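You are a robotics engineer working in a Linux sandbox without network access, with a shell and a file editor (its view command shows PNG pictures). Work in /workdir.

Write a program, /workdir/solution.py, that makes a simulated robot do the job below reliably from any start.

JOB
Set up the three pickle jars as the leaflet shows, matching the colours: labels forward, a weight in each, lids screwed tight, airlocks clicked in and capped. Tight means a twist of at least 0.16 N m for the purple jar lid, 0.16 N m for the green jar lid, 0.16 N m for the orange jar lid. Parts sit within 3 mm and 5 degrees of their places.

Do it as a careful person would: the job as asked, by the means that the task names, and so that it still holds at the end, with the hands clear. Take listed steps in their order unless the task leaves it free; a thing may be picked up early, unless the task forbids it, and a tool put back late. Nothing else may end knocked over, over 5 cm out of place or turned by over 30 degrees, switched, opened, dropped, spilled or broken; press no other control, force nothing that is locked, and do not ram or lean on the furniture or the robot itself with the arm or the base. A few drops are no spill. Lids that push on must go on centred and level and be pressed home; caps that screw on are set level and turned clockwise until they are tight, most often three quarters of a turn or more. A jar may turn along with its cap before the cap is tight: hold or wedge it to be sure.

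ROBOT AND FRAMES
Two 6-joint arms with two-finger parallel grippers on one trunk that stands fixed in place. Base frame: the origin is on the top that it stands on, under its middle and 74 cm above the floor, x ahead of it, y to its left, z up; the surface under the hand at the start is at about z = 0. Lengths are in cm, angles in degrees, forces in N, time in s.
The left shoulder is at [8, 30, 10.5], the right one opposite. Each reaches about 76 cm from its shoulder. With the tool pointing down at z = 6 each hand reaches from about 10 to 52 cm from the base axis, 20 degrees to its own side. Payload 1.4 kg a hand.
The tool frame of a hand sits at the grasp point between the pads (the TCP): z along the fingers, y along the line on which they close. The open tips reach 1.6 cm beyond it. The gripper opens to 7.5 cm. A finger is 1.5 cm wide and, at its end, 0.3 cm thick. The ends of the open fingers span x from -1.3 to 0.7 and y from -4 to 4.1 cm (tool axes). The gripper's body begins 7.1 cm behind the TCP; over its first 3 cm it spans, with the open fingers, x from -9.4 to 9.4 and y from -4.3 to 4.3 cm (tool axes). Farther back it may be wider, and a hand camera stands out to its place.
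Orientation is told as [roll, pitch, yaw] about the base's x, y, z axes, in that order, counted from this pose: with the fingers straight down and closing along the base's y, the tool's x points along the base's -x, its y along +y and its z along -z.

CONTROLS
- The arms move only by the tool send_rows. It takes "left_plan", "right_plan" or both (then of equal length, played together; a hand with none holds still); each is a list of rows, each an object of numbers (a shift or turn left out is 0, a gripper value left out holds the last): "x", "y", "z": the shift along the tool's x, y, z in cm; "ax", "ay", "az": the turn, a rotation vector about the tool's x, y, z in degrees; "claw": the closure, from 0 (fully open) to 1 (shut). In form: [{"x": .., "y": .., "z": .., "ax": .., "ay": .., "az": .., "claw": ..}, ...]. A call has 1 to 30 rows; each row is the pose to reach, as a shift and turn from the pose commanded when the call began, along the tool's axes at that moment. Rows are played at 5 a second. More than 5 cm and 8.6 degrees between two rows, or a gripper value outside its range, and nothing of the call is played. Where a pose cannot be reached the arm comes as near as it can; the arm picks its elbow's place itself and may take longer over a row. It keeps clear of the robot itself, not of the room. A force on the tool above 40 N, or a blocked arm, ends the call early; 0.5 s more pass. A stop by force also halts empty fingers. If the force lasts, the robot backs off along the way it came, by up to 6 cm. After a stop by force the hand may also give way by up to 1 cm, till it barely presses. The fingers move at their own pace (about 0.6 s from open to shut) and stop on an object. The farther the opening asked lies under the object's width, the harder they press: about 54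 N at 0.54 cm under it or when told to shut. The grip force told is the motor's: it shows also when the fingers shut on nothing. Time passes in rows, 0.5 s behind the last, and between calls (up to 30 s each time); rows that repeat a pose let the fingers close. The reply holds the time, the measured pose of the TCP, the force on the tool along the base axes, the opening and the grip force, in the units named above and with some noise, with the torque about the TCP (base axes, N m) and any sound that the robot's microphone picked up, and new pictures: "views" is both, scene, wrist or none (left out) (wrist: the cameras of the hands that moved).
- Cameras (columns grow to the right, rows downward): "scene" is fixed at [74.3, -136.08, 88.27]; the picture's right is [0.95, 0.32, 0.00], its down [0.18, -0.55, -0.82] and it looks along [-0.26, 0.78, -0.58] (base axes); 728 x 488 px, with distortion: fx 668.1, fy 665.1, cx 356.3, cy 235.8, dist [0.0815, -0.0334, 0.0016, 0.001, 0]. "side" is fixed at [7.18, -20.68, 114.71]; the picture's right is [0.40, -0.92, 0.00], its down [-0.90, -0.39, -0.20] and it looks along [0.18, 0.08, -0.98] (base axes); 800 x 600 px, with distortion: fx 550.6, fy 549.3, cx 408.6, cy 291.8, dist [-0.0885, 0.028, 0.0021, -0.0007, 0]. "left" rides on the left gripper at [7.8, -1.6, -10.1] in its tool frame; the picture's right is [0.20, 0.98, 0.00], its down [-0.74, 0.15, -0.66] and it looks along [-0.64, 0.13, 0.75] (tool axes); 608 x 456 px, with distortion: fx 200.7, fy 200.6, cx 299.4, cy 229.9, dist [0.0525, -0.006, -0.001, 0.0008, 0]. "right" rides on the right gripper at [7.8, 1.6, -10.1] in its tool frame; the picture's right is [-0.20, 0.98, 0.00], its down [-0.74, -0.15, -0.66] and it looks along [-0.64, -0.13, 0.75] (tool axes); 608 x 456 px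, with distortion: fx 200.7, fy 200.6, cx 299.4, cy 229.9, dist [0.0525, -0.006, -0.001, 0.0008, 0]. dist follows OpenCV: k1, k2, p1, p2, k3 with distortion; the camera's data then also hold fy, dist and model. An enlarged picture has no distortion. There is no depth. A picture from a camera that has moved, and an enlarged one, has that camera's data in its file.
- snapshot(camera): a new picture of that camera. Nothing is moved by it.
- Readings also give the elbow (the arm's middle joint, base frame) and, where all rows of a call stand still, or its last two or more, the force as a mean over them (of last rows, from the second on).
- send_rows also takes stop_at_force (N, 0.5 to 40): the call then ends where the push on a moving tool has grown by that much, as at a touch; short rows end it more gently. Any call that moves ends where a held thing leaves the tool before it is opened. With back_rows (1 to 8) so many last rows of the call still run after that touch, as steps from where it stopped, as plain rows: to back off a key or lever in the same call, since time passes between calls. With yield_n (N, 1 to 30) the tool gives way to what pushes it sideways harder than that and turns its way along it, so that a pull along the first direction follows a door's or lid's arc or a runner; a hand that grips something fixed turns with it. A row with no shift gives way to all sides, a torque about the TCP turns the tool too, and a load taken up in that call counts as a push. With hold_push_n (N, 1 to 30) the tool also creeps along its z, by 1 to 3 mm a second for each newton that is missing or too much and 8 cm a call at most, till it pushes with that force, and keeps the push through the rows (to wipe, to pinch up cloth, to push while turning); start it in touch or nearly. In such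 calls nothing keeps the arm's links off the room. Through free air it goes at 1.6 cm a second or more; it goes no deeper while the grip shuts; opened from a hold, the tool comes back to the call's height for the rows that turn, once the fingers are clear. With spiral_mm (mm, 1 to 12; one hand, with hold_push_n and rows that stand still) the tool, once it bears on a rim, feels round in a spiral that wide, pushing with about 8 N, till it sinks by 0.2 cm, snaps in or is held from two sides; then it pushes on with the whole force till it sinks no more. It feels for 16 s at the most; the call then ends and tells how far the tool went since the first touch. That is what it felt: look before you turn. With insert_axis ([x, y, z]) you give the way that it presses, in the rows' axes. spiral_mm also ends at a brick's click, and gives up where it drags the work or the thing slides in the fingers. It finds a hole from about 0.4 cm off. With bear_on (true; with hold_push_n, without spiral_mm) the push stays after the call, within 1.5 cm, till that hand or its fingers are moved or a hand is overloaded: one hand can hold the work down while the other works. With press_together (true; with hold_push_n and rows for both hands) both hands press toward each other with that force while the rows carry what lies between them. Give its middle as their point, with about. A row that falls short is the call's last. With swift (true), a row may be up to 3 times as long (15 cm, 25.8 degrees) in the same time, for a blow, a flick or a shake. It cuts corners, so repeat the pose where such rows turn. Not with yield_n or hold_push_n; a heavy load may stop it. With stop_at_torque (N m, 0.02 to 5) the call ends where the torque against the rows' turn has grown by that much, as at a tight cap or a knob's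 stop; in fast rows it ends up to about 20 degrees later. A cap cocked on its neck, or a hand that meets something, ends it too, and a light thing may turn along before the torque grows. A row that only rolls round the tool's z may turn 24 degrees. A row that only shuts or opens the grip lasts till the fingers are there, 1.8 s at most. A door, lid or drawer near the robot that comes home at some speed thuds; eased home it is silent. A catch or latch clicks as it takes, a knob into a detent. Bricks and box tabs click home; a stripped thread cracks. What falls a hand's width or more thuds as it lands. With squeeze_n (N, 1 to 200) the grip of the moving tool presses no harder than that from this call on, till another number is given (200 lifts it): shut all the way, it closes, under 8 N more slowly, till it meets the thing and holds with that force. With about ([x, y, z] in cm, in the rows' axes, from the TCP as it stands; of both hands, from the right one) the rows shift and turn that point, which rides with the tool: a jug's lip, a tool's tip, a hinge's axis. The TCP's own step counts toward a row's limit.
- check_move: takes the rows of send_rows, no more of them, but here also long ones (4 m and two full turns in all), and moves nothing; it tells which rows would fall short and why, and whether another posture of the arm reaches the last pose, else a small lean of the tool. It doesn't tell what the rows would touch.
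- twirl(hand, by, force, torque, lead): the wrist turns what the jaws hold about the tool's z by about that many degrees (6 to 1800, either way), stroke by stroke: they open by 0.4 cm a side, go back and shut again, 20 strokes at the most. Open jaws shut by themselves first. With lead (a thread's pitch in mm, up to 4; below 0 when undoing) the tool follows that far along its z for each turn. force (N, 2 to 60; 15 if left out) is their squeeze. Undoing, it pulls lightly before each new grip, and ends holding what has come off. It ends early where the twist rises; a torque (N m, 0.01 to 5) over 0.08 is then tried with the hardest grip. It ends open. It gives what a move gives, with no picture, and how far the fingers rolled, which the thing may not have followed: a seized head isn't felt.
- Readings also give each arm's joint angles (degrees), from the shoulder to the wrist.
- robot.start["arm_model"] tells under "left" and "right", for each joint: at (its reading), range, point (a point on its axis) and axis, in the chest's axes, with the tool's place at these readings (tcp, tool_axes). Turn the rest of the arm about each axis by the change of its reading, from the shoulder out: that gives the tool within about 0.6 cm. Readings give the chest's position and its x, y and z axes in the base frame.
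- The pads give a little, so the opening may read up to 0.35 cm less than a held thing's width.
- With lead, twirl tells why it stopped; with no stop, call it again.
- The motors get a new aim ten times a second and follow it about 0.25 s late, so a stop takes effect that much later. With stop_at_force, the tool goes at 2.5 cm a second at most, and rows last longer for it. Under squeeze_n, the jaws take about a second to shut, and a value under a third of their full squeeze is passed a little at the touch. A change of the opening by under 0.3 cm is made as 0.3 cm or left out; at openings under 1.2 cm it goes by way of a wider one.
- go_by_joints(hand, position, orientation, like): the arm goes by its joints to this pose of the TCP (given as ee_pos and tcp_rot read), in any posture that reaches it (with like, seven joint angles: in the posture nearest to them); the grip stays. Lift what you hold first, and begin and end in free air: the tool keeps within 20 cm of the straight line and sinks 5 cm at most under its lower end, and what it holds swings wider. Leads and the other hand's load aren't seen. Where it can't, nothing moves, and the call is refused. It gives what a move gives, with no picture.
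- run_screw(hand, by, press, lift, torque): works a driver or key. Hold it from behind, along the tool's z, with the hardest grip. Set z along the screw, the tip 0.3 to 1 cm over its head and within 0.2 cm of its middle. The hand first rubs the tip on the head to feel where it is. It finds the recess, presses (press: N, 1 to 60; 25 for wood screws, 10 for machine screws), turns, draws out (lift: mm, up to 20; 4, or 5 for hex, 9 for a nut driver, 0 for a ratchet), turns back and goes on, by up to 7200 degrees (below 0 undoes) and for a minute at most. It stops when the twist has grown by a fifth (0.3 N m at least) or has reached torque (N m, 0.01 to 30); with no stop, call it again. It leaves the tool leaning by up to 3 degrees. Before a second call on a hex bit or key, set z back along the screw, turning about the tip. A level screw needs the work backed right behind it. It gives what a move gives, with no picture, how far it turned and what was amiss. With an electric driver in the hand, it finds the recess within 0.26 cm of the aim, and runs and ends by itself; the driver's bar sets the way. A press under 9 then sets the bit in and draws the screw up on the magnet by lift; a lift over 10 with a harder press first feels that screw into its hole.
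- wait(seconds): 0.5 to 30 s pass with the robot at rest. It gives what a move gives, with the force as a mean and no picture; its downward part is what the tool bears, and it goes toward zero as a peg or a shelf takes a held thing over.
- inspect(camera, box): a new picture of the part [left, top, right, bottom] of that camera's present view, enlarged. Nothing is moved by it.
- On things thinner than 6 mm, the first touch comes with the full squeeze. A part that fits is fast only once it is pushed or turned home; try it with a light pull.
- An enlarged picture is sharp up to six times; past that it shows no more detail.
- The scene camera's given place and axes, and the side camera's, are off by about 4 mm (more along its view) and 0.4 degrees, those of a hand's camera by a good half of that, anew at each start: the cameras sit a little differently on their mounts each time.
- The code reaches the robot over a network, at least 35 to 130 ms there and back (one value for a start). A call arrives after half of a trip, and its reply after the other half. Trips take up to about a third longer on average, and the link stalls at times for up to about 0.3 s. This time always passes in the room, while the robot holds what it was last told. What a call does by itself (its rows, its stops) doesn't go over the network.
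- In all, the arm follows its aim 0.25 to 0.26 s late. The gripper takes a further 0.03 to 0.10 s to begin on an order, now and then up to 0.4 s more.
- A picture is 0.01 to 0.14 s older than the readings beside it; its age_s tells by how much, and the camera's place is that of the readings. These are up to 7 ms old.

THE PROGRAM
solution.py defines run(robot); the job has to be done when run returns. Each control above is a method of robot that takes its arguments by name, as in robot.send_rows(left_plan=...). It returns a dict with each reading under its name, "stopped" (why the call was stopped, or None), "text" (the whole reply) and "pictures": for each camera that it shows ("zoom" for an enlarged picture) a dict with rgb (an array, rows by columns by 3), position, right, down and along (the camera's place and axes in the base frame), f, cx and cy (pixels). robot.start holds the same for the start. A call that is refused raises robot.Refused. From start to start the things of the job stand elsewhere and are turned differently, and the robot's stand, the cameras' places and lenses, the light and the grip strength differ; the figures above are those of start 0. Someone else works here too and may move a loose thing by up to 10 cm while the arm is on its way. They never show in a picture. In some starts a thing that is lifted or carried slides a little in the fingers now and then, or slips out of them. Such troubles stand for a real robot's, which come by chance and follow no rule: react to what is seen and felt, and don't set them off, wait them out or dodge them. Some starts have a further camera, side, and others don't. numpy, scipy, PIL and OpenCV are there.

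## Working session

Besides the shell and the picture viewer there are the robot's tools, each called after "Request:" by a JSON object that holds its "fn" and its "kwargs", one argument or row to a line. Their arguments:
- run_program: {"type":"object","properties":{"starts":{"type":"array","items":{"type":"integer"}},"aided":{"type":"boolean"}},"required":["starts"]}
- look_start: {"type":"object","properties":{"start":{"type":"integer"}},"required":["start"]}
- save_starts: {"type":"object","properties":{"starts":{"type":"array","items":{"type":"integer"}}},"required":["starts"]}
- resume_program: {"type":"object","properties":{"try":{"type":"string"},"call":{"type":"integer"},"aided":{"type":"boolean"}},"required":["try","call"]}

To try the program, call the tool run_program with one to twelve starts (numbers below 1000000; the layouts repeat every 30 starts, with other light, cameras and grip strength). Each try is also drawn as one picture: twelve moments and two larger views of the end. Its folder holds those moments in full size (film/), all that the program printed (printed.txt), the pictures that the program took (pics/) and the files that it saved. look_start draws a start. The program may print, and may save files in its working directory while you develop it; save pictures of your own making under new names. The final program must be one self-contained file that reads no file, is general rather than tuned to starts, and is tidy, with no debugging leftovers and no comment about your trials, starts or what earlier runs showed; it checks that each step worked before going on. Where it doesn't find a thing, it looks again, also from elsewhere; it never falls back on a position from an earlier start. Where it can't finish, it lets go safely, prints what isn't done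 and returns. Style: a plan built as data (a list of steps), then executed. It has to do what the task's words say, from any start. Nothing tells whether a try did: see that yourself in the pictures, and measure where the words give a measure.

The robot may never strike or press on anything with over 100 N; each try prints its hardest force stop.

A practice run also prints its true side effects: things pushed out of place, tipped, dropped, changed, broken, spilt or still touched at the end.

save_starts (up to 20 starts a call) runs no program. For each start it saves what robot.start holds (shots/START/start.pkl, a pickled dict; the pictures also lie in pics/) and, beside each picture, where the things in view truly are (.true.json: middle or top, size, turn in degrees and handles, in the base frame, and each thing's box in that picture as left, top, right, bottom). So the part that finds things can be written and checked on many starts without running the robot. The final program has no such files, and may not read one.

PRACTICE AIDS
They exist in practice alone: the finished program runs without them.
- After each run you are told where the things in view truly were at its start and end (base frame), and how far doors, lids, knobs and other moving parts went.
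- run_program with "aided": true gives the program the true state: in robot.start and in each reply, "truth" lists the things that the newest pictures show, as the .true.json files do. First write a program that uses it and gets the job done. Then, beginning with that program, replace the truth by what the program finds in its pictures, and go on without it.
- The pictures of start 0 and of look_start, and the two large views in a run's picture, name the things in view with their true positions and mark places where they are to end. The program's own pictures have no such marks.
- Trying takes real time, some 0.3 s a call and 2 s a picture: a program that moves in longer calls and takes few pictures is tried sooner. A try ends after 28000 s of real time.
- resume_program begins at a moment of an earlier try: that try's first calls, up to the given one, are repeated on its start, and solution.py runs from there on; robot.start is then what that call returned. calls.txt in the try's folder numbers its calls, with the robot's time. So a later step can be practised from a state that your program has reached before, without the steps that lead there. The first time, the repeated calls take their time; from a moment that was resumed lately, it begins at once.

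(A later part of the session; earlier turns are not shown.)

View /tmp/a.png

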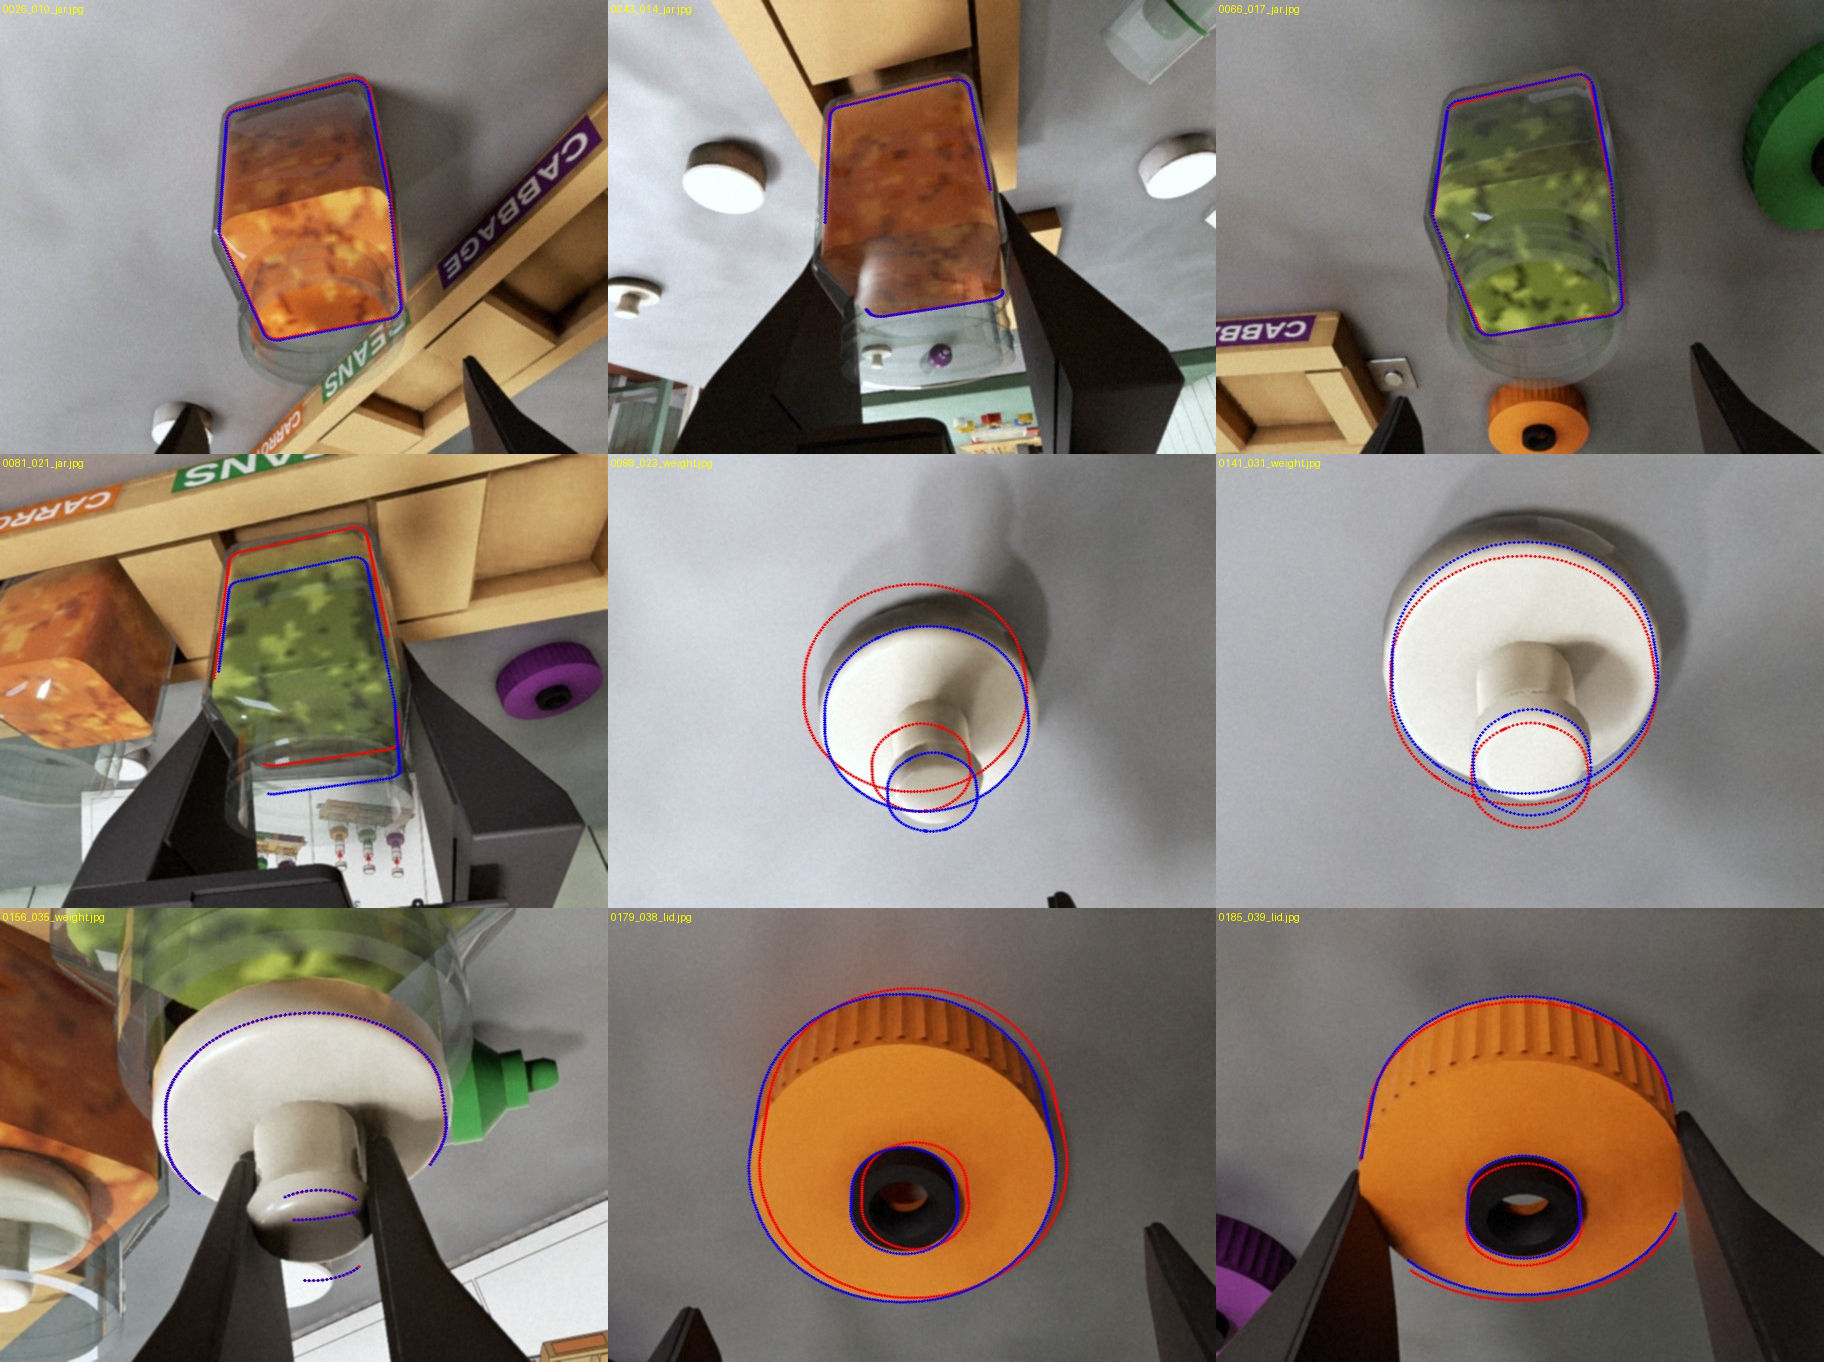

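```bash
cd /workdir; wc -l src/* dev/*.py; cat src/a_geometry.py src/b_robot.py
```

```text
   164 src/a_geometry.py
   101 src/b_robot.py
    87 src/c_things.py
   244 src/d_vision.py
   104 src/f_arm.py
   126 src/g_planning.py
   109 src/h_bench.py
    42 dev/common.py
    12 dev/dbg.py
    41 dev/exp.py
    60 dev/harness.py
   935 dev/jars.py
    75 dev/kin.py
    31 dev/mock.py
    13 dev/mont.py
   136 dev/vis.py
  2280 total
"""Set up three pickle jars in their rack: jars, weights, lids, airlocks, caps.

Lengths are in cm and angles in degrees. A pose is a 4 x 4 matrix in the base
frame; most functions also take stacks of poses.
"""
import itertools
import math
from dataclasses import dataclass, field

import cv2
import numpy as np
from scipy.spatial.transform import Rotation

X, Y, Z = np.eye(3)


class Trouble(Exception):
    """A step did not go as it should; the text says how."""


# ---------------------------------------------------------------- geometry

def norm(vector):
    return np.linalg.norm(vector, axis=-1)


def unit(vector):
    return vector / np.maximum(norm(vector), 1e-9)[..., None]


def ramp(value, zero, one):
    return np.clip((value - zero) / (one - zero), 0, 1)


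def grid(*axes):
    """All combinations of the axes' values, one to a row."""
    return np.stack(np.meshgrid(*axes, indexing='ij'), -1).reshape(-1, len(axes)).astype(float)


def frame(position=(0, 0, 0), turn=(0, 0, 0)):
    """The pose with this position and rotation vector."""
    position, turn = np.broadcast_arrays(np.asarray(position, float), np.asarray(turn, float))
    pose = np.zeros(turn.shape[:-1] + (4, 4))
    matrix = Rotation.from_rotvec(np.radians(turn).reshape(-1, 3)).as_matrix()
    pose[..., :3, :3] = matrix.reshape(turn.shape + (3,))
    pose[..., :3, 3] = position
    pose[..., 3, 3] = 1
    return pose


def spin(axis, angle):
    return frame(turn=np.multiply.outer(angle, axis))


def place(pose):
    return pose[..., :3, 3]


def turn_of(pose):
    turn = Rotation.from_matrix(pose[..., :3, :3].reshape(-1, 3, 3)).as_rotvec(degrees=True)
    return turn.reshape(pose.shape[:-2] + (3,))


def between(start, end):
    """Shift and turn from one pose to another, in the first one's axes."""
    step = np.linalg.inv(start) @ end
    return np.concatenate([place(step), turn_of(step)], -1)


def apply(pose, points):
    return points @ np.swapaxes(pose[..., :3, :3], -1, -2) + place(pose)[..., None, :]


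def to_local(pose, points):
    return (points - place(pose)) @ pose[:3, :3]


def moved(pose, shift):
    return frame(shift) @ pose


def turned(pose, turn, about):
    """The pose turned by a rotation vector of the base frame about a point."""
    return frame(about, turn) @ frame(-np.asarray(about)) @ pose


def swung(pose, angles):
    """The pose turned about the vertical through its origin."""
    return turned(pose, np.multiply.outer(angles, Z), place(pose))


def lean(pose):
    """The angle between the pose's z and the vertical."""
    return np.degrees(np.arccos(np.clip(pose[..., 2, 2], -1, 1)))


def righting(pose):
    """The smallest turn that makes the pose's z vertical."""
    return unit(np.cross(pose[..., :3, 2], Z)) * lean(pose)[..., None]


def bearing(vector):
    return np.degrees(np.arctan2(vector[..., 1], vector[..., 0]))


def wrapped(angle):
    return (angle + 180) % 360 - 180


def line(start, end, step=1.5, turn_step=5):
    """Poses along the straight way from start (left out) to end."""
    way = between(start, end)
    count = max(1, math.ceil(max(norm(way[:3]) / step, norm(way[3:]) / turn_step)))
    part = np.arange(1, count + 1)[:, None] / count
    return start @ frame(part * way[:3], part * way[3:])


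@dataclass
class Solid:
    """An obstacle: a box whose edges along z are rounded, at most to a cylinder."""
    pose: np.ndarray
    half: np.ndarray
    rounding: float = 0.0

    def at(self, pose):
        return Solid(pose @ self.pose, self.half, self.rounding)

    def distance(self, points):
        out = np.abs(to_local(self.pose, points)) - self.half
        side = norm(np.maximum(out[..., :2] + self.rounding, 0)) - self.rounding
        return np.hypot(np.maximum(side, 0), np.maximum(out[..., 2], 0))

    def points(self):
        """Points all over its walls."""
        around = np.linspace(0, 2 * np.pi, 16, endpoint=False) + np.pi / 16
        ways = np.c_[np.cos(around), np.sin(around)]
        rim = np.sign(ways) * (self.half[:2] - self.rounding) + self.rounding * ways
        levels = np.linspace(-self.half[2], self.half[2], 2 + int(self.half[2]))
        return apply(self.pose, np.vstack([np.c_[rim, np.full(16, z)] for z in levels]))


def block(half_x, half_y, low, high, rounding=0.0):
    return Solid(frame([0, 0, (low + high) / 2]), np.array([half_x, half_y, (high - low) / 2]), rounding)


def drum(radius, low, high):
    return block(radius, radius, low, high, radius)


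def clearance(balls, solids, enough=4.0):
    """The least gap between each set of balls (x, y, z, radius) and the solids."""
    flat = balls.reshape(-1, 4)
    gap = np.full(len(flat), float(enough))
    low, high = (flat[:, :3] - flat[:, 3:]).T.copy(), (flat[:, :3] + flat[:, 3:]).T.copy()
    for solid in solids:
        middle, size = place(solid.pose), np.abs(solid.pose[:3, :3]) @ solid.half + enough
        near = np.flatnonzero((low[0] < middle[0] + size[0]) & (high[0] > middle[0] - size[0])
                              & (low[1] < middle[1] + size[1]) & (high[1] > middle[1] - size[1])
                              & (low[2] < middle[2] + size[2]))
        if len(near):
            gap[near] = np.minimum(gap[near], solid.distance(flat[near, :3]) - flat[near, 3])
    return gap.reshape(balls.shape[:-1]).min(-1)


# ---------------------------------------------------------------- the robot's build

SHOULDER, UPPER_ARM, FOREARM, WRIST, HAND, TCP_OFFSET, ELBOW_BEND = 2.0, 26.4, 25.22, 7.4, 16.62, 4.4, 13.78
BASES = {'left': np.array([6, 30, 10.5]), 'right': np.array([6, -30, 10.5])}
JOINT_LOW = np.array([-148, -50, ELBOW_BEND + 4, -88, -88, -118])
JOINT_HIGH = np.array([148, 118, 175, 88, 88, 118])
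FULLY_OPEN = 7.5
FINGERS_DOWN = spin(Y, 180)

# Balls (x, y, z, radius) that cover upper arm, forearm and wrist, each in its link's frame.
LINK_BALLS = [np.array([(0, 0, z, 4.5) for z in (16, 21)] + [(0, 0, UPPER_ARM, 5.5)]),
              np.array([(0, 0, z, 3.8) for z in (6, 11, 16, 21, FOREARM)]),
              np.array([(-4, 0, 3, 3.6), (-6, 0, WRIST, 3.7), (-2, 0, WRIST, 3.6)])]
# The same for the gripper's motor, rails, camera stalk and camera, in the tool frame.
BODY_BALLS = np.array([(-4.4, 0, z, 3.2) for z in (-11, -14, -17)] + [(-8.4, 0, -10.3, 2.0)]
                      + [(x, y, -8.2, 1.1) for x in (-8.9, -6, -3.2, -0.4) for y in (-3.5, -1.2, 1.2, 3.5)]
                      + [(x, 0, -12, 1.0) for x in (0, 2, 4, 6)])
CAMERA_BALLS = {'left': (8.6, -1.7, -11, 1.7), 'right': (8.6, 1.7, -11, 1.7)}
# Cuts through a finger: z, the x of its sloped edge, its thickness. Its straight edge is at x = 0.7.
FINGER_CUTS = np.array([(1.6, -0.75, 0.3), (0.6, -1.7, 0.4), (-0.4, -2.6, 0.55), (-1.4, -3.5, 0.65),
                        (-2.6, -4.6, 1.1), (-3.8, -5.7, 1.6), (-4.8, -7.8, 2.0), (-5.9, -9.8, 2.4),
                        (-7.2, -9.8, 2.4)])


def facing(azimuth, tilt, roll=0):
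    """The tool's orientation with level pads and the fingers tilted from straight down toward an azimuth."""
    return spin(Z, azimuth) @ spin(-Y, tilt) @ FINGERS_DOWN @ spin(Z, roll)


def links(hand, joints):
    """The poses of upper arm, forearm, wrist and tool."""
    q = np.moveaxis(joints, -1, 0)[..., None]
    upper = frame(BASES[hand], q[0] * Z) @ frame(SHOULDER * X, q[1] * Y)
    fore = upper @ frame(UPPER_ARM * Z, (q[2] - ELBOW_BEND) * Y)
    wrist = fore @ frame(FOREARM * Z, (q[3] + ELBOW_BEND) * Y)
    tool = wrist @ frame(WRIST * Z, q[4] * X) @ spin(Z, q[5][..., 0]) @ frame([TCP_OFFSET, 0, HAND])
    return upper, fore, wrist, tool


def forward(hand, joints):
    return links(hand, joints)[-1]


def backward(hand, tool):
    """The joint angles for a tool pose; a pose that is too far gives a straight elbow."""
    centre = place(tool) - tool[..., :3, :3] @ [TCP_OFFSET, 0, HAND] - BASES[hand]
    heading = bearing(centre)
    axes = spin(-Z, heading) @ tool
    side = np.arcsin(np.clip(-axes[..., 1, 2], -1, 1))
    pitch = np.arctan2(axes[..., 0, 2], axes[..., 2, 2]) % (2 * np.pi)
    roll = np.arctan2(axes[..., 1, 0], axes[..., 1, 1])
    out = norm(centre[..., :2]) - SHOULDER - WRIST * np.sin(pitch)
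    up = centre[..., 2] - WRIST * np.cos(pitch)
    bend = np.arccos(np.clip((out ** 2 + up ** 2 - UPPER_ARM ** 2 - FOREARM ** 2) / (2 * UPPER_ARM * FOREARM), -1, 1))
    shoulder = np.arctan2(out, up) - np.arctan2(FOREARM * np.sin(bend), UPPER_ARM + FOREARM * np.cos(bend))
    joints = np.degrees(np.stack([np.radians(heading), shoulder, bend, pitch - shoulder - bend, side, roll], -1))
    return joints + [0, 0, ELBOW_BEND, -ELBOW_BEND, 0, 0]


def finger_points(opening):
    """Points on the two fingers, in the tool frame."""
    one = np.array([(x, opening / 2 + y, z) for z, edge, thick in FINGER_CUTS
                    for x, y in ((0.7, 0), (0.7, thick), (edge, 0), (edge, thick), (edge / 2, thick))])
    return one, one * [1, -1, 1]


def hand_balls(hand, opening):
    fingers = np.vstack(finger_points(opening))
    return np.vstack([np.c_[fingers, np.zeros(len(fingers))], BODY_BALLS, CAMERA_BALLS[hand]])


def carried(pose, balls):
    points = apply(pose, balls[:, :3])
    return np.concatenate([points, np.broadcast_to(balls[:, 3:], points.shape[:-1] + (1,))], -1)


def arm_balls(hand, joints):
    return np.concatenate([carried(*pair) for pair in zip(links(hand, joints), LINK_BALLS)], -2)


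# The camera pole, and the arms' pedestals with their plates.
ROBOT_SOLIDS = [drum(4.8, 0, 6), drum(3.2, 0, 90)] + [
    solid.at(frame(base * [1, 1, 0])) for base in BASES.values() for solid in (drum(5.2, 0, 14), block(3.8, 10.2, 0, 1.2))]


def joint_errors(joints, errors):
    """How far the joints truly stand from their readings: an offset each, and a sag under the arm's weight."""
    q = np.radians(np.moveaxis(joints, -1, 0))
    pitch = q[1] + q[2] + q[3]
    hand = np.sin(pitch) * (0.6 + 0.4 * np.cos(q[4]))
    elbow = np.sin(q[1] + q[2] - math.radians(ELBOW_BEND)) + 0.3 * hand
    none = np.zeros_like(pitch)
    loads = np.stack([none, np.sin(q[1]) + 0.6 * elbow - 1, elbow - 1, hand, np.cos(pitch) * np.sin(q[4]),
                      np.sin(pitch) * np.sin(q[5])], -1)
    return errors[..., :6] + errors[..., 6:12] * loads


# The spread of these errors, and of the shift and turn of the hand's camera on its mount.
ERROR_SPREAD = [0.8, 0.8, 1.2, 2.5, 2.5, 2.5] + [0.01, 0.6, 1.0, 1.5, 1.0, 0.5] + [0.25] * 3 + [0.25] * 3
```

```bash
cd /workdir; cat src/c_things.py src/d_vision.py
```

```text
# ---------------------------------------------------------------- the things

COLOURS = ('purple', 'green', 'orange')
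POCKET_X = {'purple': -10.0, 'green': 0.0, 'orange': 10.0}
POCKET_FLOOR, RACK_TOP = 0.8, 2.5


def rings(*cuts):
    """Points on circles (radius, z) about the z axis."""
    around = np.linspace(0, 2 * np.pi, 48, endpoint=False)
    return np.vstack([np.c_[r * np.cos(around), r * np.sin(around), np.full(48, z)] for r, z in cuts])


def slab(xs, ys, zs):
    """Points along the long edges of a box."""
    return grid(np.linspace(*xs, 16), ys, zs)


def rounded_square(half, rounding, zs):
    return np.vstack([rings(*((rounding, z) for z in zs)) + corner
                      for corner in grid((-1, 1), (-1, 1), (0,)) * (half - rounding)])


@dataclass
class Shape:
    """A kind of thing. Its origin is the middle of its foot (an airlock's tip), with z up when it is fitted."""
    solids: list  # what it fills
    pieces: list  # convex pieces whose outlines show in a picture: (points, how the inside looks)
    middle: float = 0.0  # z of its middle
    grip_z: float = 0.0  # z at which the fingers take it
    grip_width: float = 0.0
    seat: float = 0.0  # z of its origin over the table when it is fitted


BOARD = frame([0, -9.5, 0], [-29, 0, 0])
SHAPES = {
    'jar': Shape([block(2.8, 2.8, 0, 7.2, 0.5), drum(2.55, 7.2, 9.4)],
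                 [(rounded_square(2.6, 0.5, (0.3, 6.4)), 'pickles')], 4.0, 4.8, 5.6, POCKET_FLOOR),
    'weight': Shape([drum(1.9, 0, 0.8), drum(0.8, 0.8, 2.45)],
                    [(rings((1.8, 0), (1.9, 0.15), (1.9, 0.65), (1.8, 0.8)), 'pale'),
                     (rings((0.65, 1.85), (0.8, 2.05), (0.8, 2.3), (0.65, 2.45)), 'pale')], 1.0, 2.0, 1.6, 7.2),
    'lid': Shape([drum(2.95, 0, 1.8), drum(1.0, 1.8, 2.4)],
                 [(rings((2.93, 0), (2.93, 1.65), (2.88, 1.8)), 'paint'), (rings((1.0, 1.8), (1.0, 2.4)), 'dark')],
                 1.2, 1.35, 5.8, 8.7),
    'airlock': Shape([drum(0.45, 0, 0.9), drum(0.9, 0.9, 1.7), drum(1.5, 1.7, 6.7)],
                     [(rings((0.28, 0), (0.42, 0.35), (0.42, 0.72)), 'paint'), (rings((0.78, 0.9), (0.78, 1.5)), 'paint'),
                      (rings((0.78, 1.5), (1.48, 2.3), (1.48, 3.1)), 'paint'), (rings((1.48, 4.55), (1.48, 4.7)), 'thin paint')],
                     3.35, 4.2, 2.96, 10.2),
    'cap': Shape([drum(1.9, 0, 1.6)],
                 [(rings((1.88, 0), (1.88, 1.5), (1.8, 1.6)), 'pale'), (rings((1.82, 1.58)), 'bright')],
                 0.8, 1.35, 3.76, 15.5),
    'rack': Shape([block(15, 4.5, 0, RACK_TOP), block(17.5, 1.3, 0, 0.5)],
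                  [(slab((-15, 15), (side * 2.9, side * 4.5), (0, RACK_TOP)), 'wood') for side in (-1, 1)]
                  + [(slab((-14.8, 14.8), (-3, 3), (0, RACK_TOP)), 'wood')]
                  + [(slab((x - 3.08, x + 3.08), (-3.08, 3.08), (RACK_TOP,)), 'hollow') for x in POCKET_X.values()], 1.2),
    'stand': Shape([block(9.5, 2.2, 0, 1.8)], [(slab((-9.5, 9.5), (-2.2, 2.2), (0, 1.8)), 'wood')], 0.9),
    'leaflet': Shape([Solid(BOARD @ frame([0, 5, 15]), np.array([21, 5, 15.5]))],
                     [(apply(BOARD, slab((-21, 21), (0,), (0, 30.4))), 'bright')], 13.0),
}


@dataclass(eq=False)
class Thing:
    kind: str
    colour: str
    pose: np.ndarray
    pocket: str = None  # the colour of the jar that it has been fitted to
    labels: np.ndarray = field(default_factory=lambda: np.zeros(4))  # how much each face of a jar looks labelled

    def __str__(self):
        return f'{self.colour or ""} {self.kind}'.strip()

    @property
    def shape(self):
        return SHAPES[self.kind]

    @property
    def middle(self):
        return place(self.pose) + self.shape.middle * self.pose[:3, 2]

    def solids(self, pose=None):
        return [solid.at(self.pose if pose is None else pose) for solid in self.shape.solids]

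    def points(self, pose=None):
        return np.vstack([solid.points() for solid in self.solids(pose)])


# ---------------------------------------------------------------- measuring in pictures

def tint(rgb, colour):
    """How surely (0 to 1) the pixels have this colour."""
    r, g, b = np.moveaxis(rgb, -1, 0)
    top = rgb.max(-1) + 12
    if colour == 'purple':
        return ramp((np.minimum(r, 1.5 * b) - g) / top, 0.08, 0.25) * ramp((b - g) / top, 0.02, 0.1)
    if colour == 'green':
        return ramp((g - b) / top, 0.12, 0.28) * ramp((g - r) / top, -0.06, 0.03)
    if colour == 'orange':
        return ramp((r - g) / top, 0.18, 0.34) * ramp((g - b) / top, 0.05, 0.18)
    return ramp((r - b) / top, 0.14, 0.32) * ramp((r - g) / top, 0.02, 0.08) * ramp((g - b) / top, 0.04, 0.14)


def edge_likeness(look, colour, inner, outer):
    """How well (0 to 1) the colours inside and outside an edge suit a piece with this look."""
    light = (inner.sum(-1) + 20) / (outer.sum(-1) + 20)
    grey = ramp(np.ptp(inner, axis=-1) / (inner.max(-1) + 12), 0.35, 0.2)
    if look in ('paint', 'pickles', 'wood'):
        colour = 'wood' if look == 'wood' else colour
        return ramp(tint(inner, colour) - tint(outer, colour), 0.15, 0.6)
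    if look == 'thin paint':
        return 0.5 * ramp(tint(inner, colour) - tint(outer, colour), 0.1, 0.5)
    if look == 'dark':
        return tint(outer, colour) * ramp(light, 0.87, 0.6)
    if look == 'hollow':
        return 0.5 * tint(outer, 'wood') * ramp(light, 0.92, 0.7)
    if look == 'bright':
        return grey * ramp(light, 1.02, 1.15)
    return grey * (0.3 + 0.7 * ramp(light, 0.9, 1.15))


def camera_pose(picture):
    u, _, v = np.linalg.svd(np.column_stack([picture['right'], picture['down'], picture['along']]))
    pose = frame(picture['position'])
    pose[:3, :3] = u @ v
    return pose


class View:
    """A picture with its camera's pose and lens, and the convex point sets that hide parts of it."""

    def __init__(self, picture, pose, balance, screens=()):
        self.image = cv2.GaussianBlur(picture['rgb'].astype(np.float32), (0, 0), 0.7) * np.float32(balance)
        self.size = np.array(self.image.shape[1::-1])
        self.focal = np.array([picture['f'], picture.get('fy', picture['f'])])
        self.centre = np.array([picture['cx'], picture['cy']])
        self.lens = picture.get('dist', (0, 0, 0, 0))[:4]
        self.pose = pose
        self.screens = list(screens)

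    def depth(self, points):
        return (points - place(self.pose)) @ self.pose[:3, 2]

    def flat(self, points):
        local = to_local(self.pose, points)
        return local[..., :2] / np.maximum(local[..., 2:], 0.05)

    def pixel(self, points):
        x, y = np.moveaxis(self.flat(points), -1, 0)
        k1, k2, p1, p2 = self.lens
        r2 = np.minimum(x * x + y * y, 4)
        scale = 1 + k1 * r2 + k2 * r2 * r2
        bent = [x * scale + 2 * p1 * x * y + p2 * (r2 + 2 * x * x), y * scale + p1 * (r2 + 2 * y * y) + 2 * p2 * x * y]
        return np.stack(bent, -1) * self.focal + self.centre

    def shows(self, pixels, margin=3):
        return ((pixels >= margin) & (pixels <= self.size - 1 - margin)).all(-1)

    def sample(self, pixels, image=None):
        image = self.image if image is None else image
        where = pixels.astype(np.float32).reshape(len(pixels), -1, 2)
        values = cv2.remap(image, where, None, cv2.INTER_LINEAR, borderMode=cv2.BORDER_REPLICATE)
        return values.reshape(pixels.shape[:-1] + image.shape[2:])

    def hull(self, points):
        """The points that make the outline of a convex set, in order."""
        points = points[self.depth(points) > 0.8]
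        if len(points) < 3:
            return points[:0]
        return points[cv2.convexHull(self.flat(points).astype(np.float32), returnPoints=False)[:, 0]]

    def covers(self, hull, points, margin):
        """Which points appear inside an outline, or within a margin (as an angle in radians) of it."""
        if len(hull) < 3:
            return np.zeros(len(points), bool)
        corners = self.flat(hull)
        outward = unit(np.roll(corners, -1, 0) - corners)[:, ::-1] * [1, -1]
        return (self.flat(points) @ outward.T - (corners * outward).sum(1) < margin).all(1)

    def hides(self, points, margin=0.012):
        hidden = np.zeros(len(points), bool)
        distance = norm(points - place(self.pose))
        for screen in self.screens:
            hidden |= self.covers(self.hull(screen), points, margin) & (distance > norm(screen - place(self.pose)).min())
        return hidden


def outline(view, shape, pose):
    """The visible outline of a shape: its points, their tangents, and the pieces they belong to."""
    hulls = [view.hull(apply(pose, points)) for points, _ in shape.pieces]
    spacing = max(0.06, 2.5 * norm(place(pose) - place(view.pose)) / view.focal[0])
    parts = [np.zeros((0, 7))]
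    for index, hull in enumerate(hulls):
        if len(hull) < 3:
            continue
        sides = np.roll(hull, -1, 0) - hull
        ends = np.cumsum(norm(sides))
        along = np.arange(spacing / 2, ends[-1], spacing)
        side = np.searchsorted(ends, along)
        tangents = unit(sides[side])
        points = hull[side] + sides[side] - tangents * (ends[side] - along)[:, None]
        keep = view.shows(view.pixel(points))
        for other, (_, look) in enumerate(shape.pieces):
            if other != index and look == shape.pieces[index][1] and look not in ('pale', 'hollow'):
                keep &= ~view.covers(hulls[other], points, -0.001)
        parts.append(np.c_[points, tangents, np.full(len(points), index)][keep])
    edges = np.vstack(parts)
    edges = edges[~view.hides(edges[:, :3])]
    return edges[:, :3], edges[:, 3:6], edges[:, 6]


def edges_across(view, thing, pixels, outward, pieces, reach):
    """The offsets and scores of the edges that lie on short lines across an outline."""
    steps = np.arange(-reach - 4, reach + 5)
    lines = pixels[:, None] + steps[:, None] * outward[:, None]
    along = outward[:, None, ::-1] * [1.5, -1.5]
    colours = sum(view.sample(lines + k * along) for k in (-1, 0, 1)) / 3
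    slope = norm(colours[:, 2:] - colours[:, :-2])
    before, peak, after = slope[:, 2:-4], slope[:, 3:-3], slope[:, 4:-2]
    inner, outer = (colours[:, 1:-7] + colours[:, 2:-6]) / 2, (colours[:, 6:-2] + colours[:, 7:-1]) / 2
    scores = ramp(peak, 3, 16) * (peak > before) * (peak >= after) * view.shows(lines[:, 4:-4])
    for index, (_, look) in enumerate(thing.shape.pieces):
        own = pieces == index
        scores[own] *= edge_likeness(look, thing.colour, inner[own], outer[own])
    offsets = steps[4:-4] + 0.5 * (before - after) / np.minimum(before - 2 * peak + after, -1e-6)
    return np.where(scores > 0, offsets, 0), scores


@dataclass
class Fit:
    pose: np.ndarray
    quality: float  # the share of the visible outline that lies on a suitable edge
    seen: int  # how many points of the outline were in sight
    amounts: np.ndarray
    covariance: np.ndarray


def fit(view, thing, start, freedom, reaches=(20, 10, 5, 3)):
    """Move a thing from a start pose until its outline lies on the picture's edges.

    The columns of freedom are the shifts and turns (in the start's axes) that are one standard deviation.
    """
    count = freedom.shape[1]

    def pose_at(amounts):
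        step = amounts @ freedom.T
        return start @ frame(step[..., :3], step[..., 3:])

    amounts, weights, stiffness = np.zeros(count), np.zeros(1), np.eye(count)
    for reach in reaches:
        pose = pose_at(amounts)
        points, tangents, pieces = outline(view, thing.shape, pose)
        if len(points) < 12:
            return Fit(start, 0.0, 0, np.zeros(count), np.eye(count))
        pixels = view.pixel(points)
        outward = unit(view.pixel(points + 0.01 * tangents) - pixels)[:, ::-1] * [1, -1]
        offsets, scores = edges_across(view, thing, pixels, outward, pieces, reach)
        nudged = apply(pose_at(amounts + 1e-3 * np.eye(count)), to_local(pose, points))
        slopes = ((view.pixel(nudged) - pixels) * outward).sum(-1).T / 1e-3
        change = np.zeros(count)
        for blur in np.repeat(np.geomspace(reach / 2, max(reach / 6, 0.7), 4), 4):
            misses = offsets - (slopes @ change)[:, None]
            pulls = scores * np.exp(-0.5 * (misses / blur) ** 2)
            total = pulls.sum(1)
            weights = total / (total + 0.05)
            weighted = slopes.T * weights / (4 * blur * blur)
            stiffness = weighted @ slopes + np.eye(count)
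            change += np.linalg.solve(stiffness, weighted @ ((pulls * misses).sum(1) / (total + 1e-9)) - amounts - change)
        amounts = amounts + change
    return Fit(pose_at(amounts), weights.mean(), len(weights), amounts, np.linalg.inv(stiffness))


def freedom(pose, about, axes, shifts, turns):
    """Freedom for a fit: spreads of shifts along the given axes, and of turns round them at a point."""
    axes, lever = pose[:3, :3].T @ axes, to_local(pose, about)
    turning = axes * turns
    return np.block([[axes * shifts, np.radians(np.cross(lever, turning.T).T)], [np.zeros((3, 3)), turning]])


class Calibration:
    """A Kalman filter over both arms' errors and the rack's place, fed with pictures of the rack."""

    def __init__(self, mounts):
        self.mounts = mounts
        self.state = np.zeros(2 * len(ERROR_SPREAD) + 3)
        self.covariance = np.diag(np.square(2 * ERROR_SPREAD + [1.5, 1.5, 3.0]))

    def errors(self, hand, state=None):
        first = len(ERROR_SPREAD) * (hand == 'right')
        return (self.state if state is None else state)[..., first:first + len(ERROR_SPREAD)]

    def tool(self, hand, reading, state=None):
        """Where the tool truly is when it reads so."""
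        joints = backward(hand, reading)
        return forward(hand, joints + joint_errors(joints, self.errors(hand, state)))

    def joints(self, hand, tool):
        """The joint readings at which the tool truly is there."""
        joints = backward(hand, tool)
        return joints - joint_errors(joints, self.errors(hand))

    def camera(self, hand, reading, state=None):
        errors = self.errors(hand, state)
        return self.tool(hand, reading, state) @ frame(errors[..., 12:15], errors[..., 15:]) @ self.mounts[hand]

    def rack(self, state=None):
        x, y, yaw = np.moveaxis((self.state if state is None else state)[..., -3:], -1, 0)
        return frame(np.stack([x, y, 0 * x], -1), yaw[..., None] * Z)

    def learn(self, hand, reading, view, rack):
        """Take in a picture. Returns the rack's pose as this arm has to aim at it from here, or None."""
        states = self.state + 1e-3 * np.vstack([np.zeros(len(self.state)), np.eye(len(self.state))])
        seen = np.linalg.inv(self.camera(hand, reading, states)) @ self.rack(states)
        slopes = between(seen[0], seen[1:]).T / 1e-3
        start = view.pose @ seen[0]
        play = freedom(start, place(view.pose), np.eye(3), [0.06] * 3, [0.2] * 3)
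        spread = np.linalg.cholesky(slopes @ self.covariance @ slopes.T + play @ play.T)
        pixels = 2.5 * view.focal[0] * math.sqrt(np.square(spread[:3]).sum()) / norm(place(seen[0]))
        found = fit(view, rack, start, spread, search_reaches(pixels))
        if found.quality < 0.45 or found.seen < 40:
            return None
        gain = self.covariance @ slopes.T @ np.linalg.inv(spread).T
        self.state = self.state + gain @ found.amounts
        self.covariance = self.covariance + gain @ (found.covariance - np.eye(6)) @ gain.T
        return self.camera(hand, reading) @ np.linalg.inv(view.pose) @ found.pose


def search_reaches(pixels):
    """Ever shorter search lines for a fit whose start may be so many pixels off."""
    return [reach for reach in (48, 32, 20, 20, 10) if reach < 1.6 * pixels] + [6, 4, 3]
```

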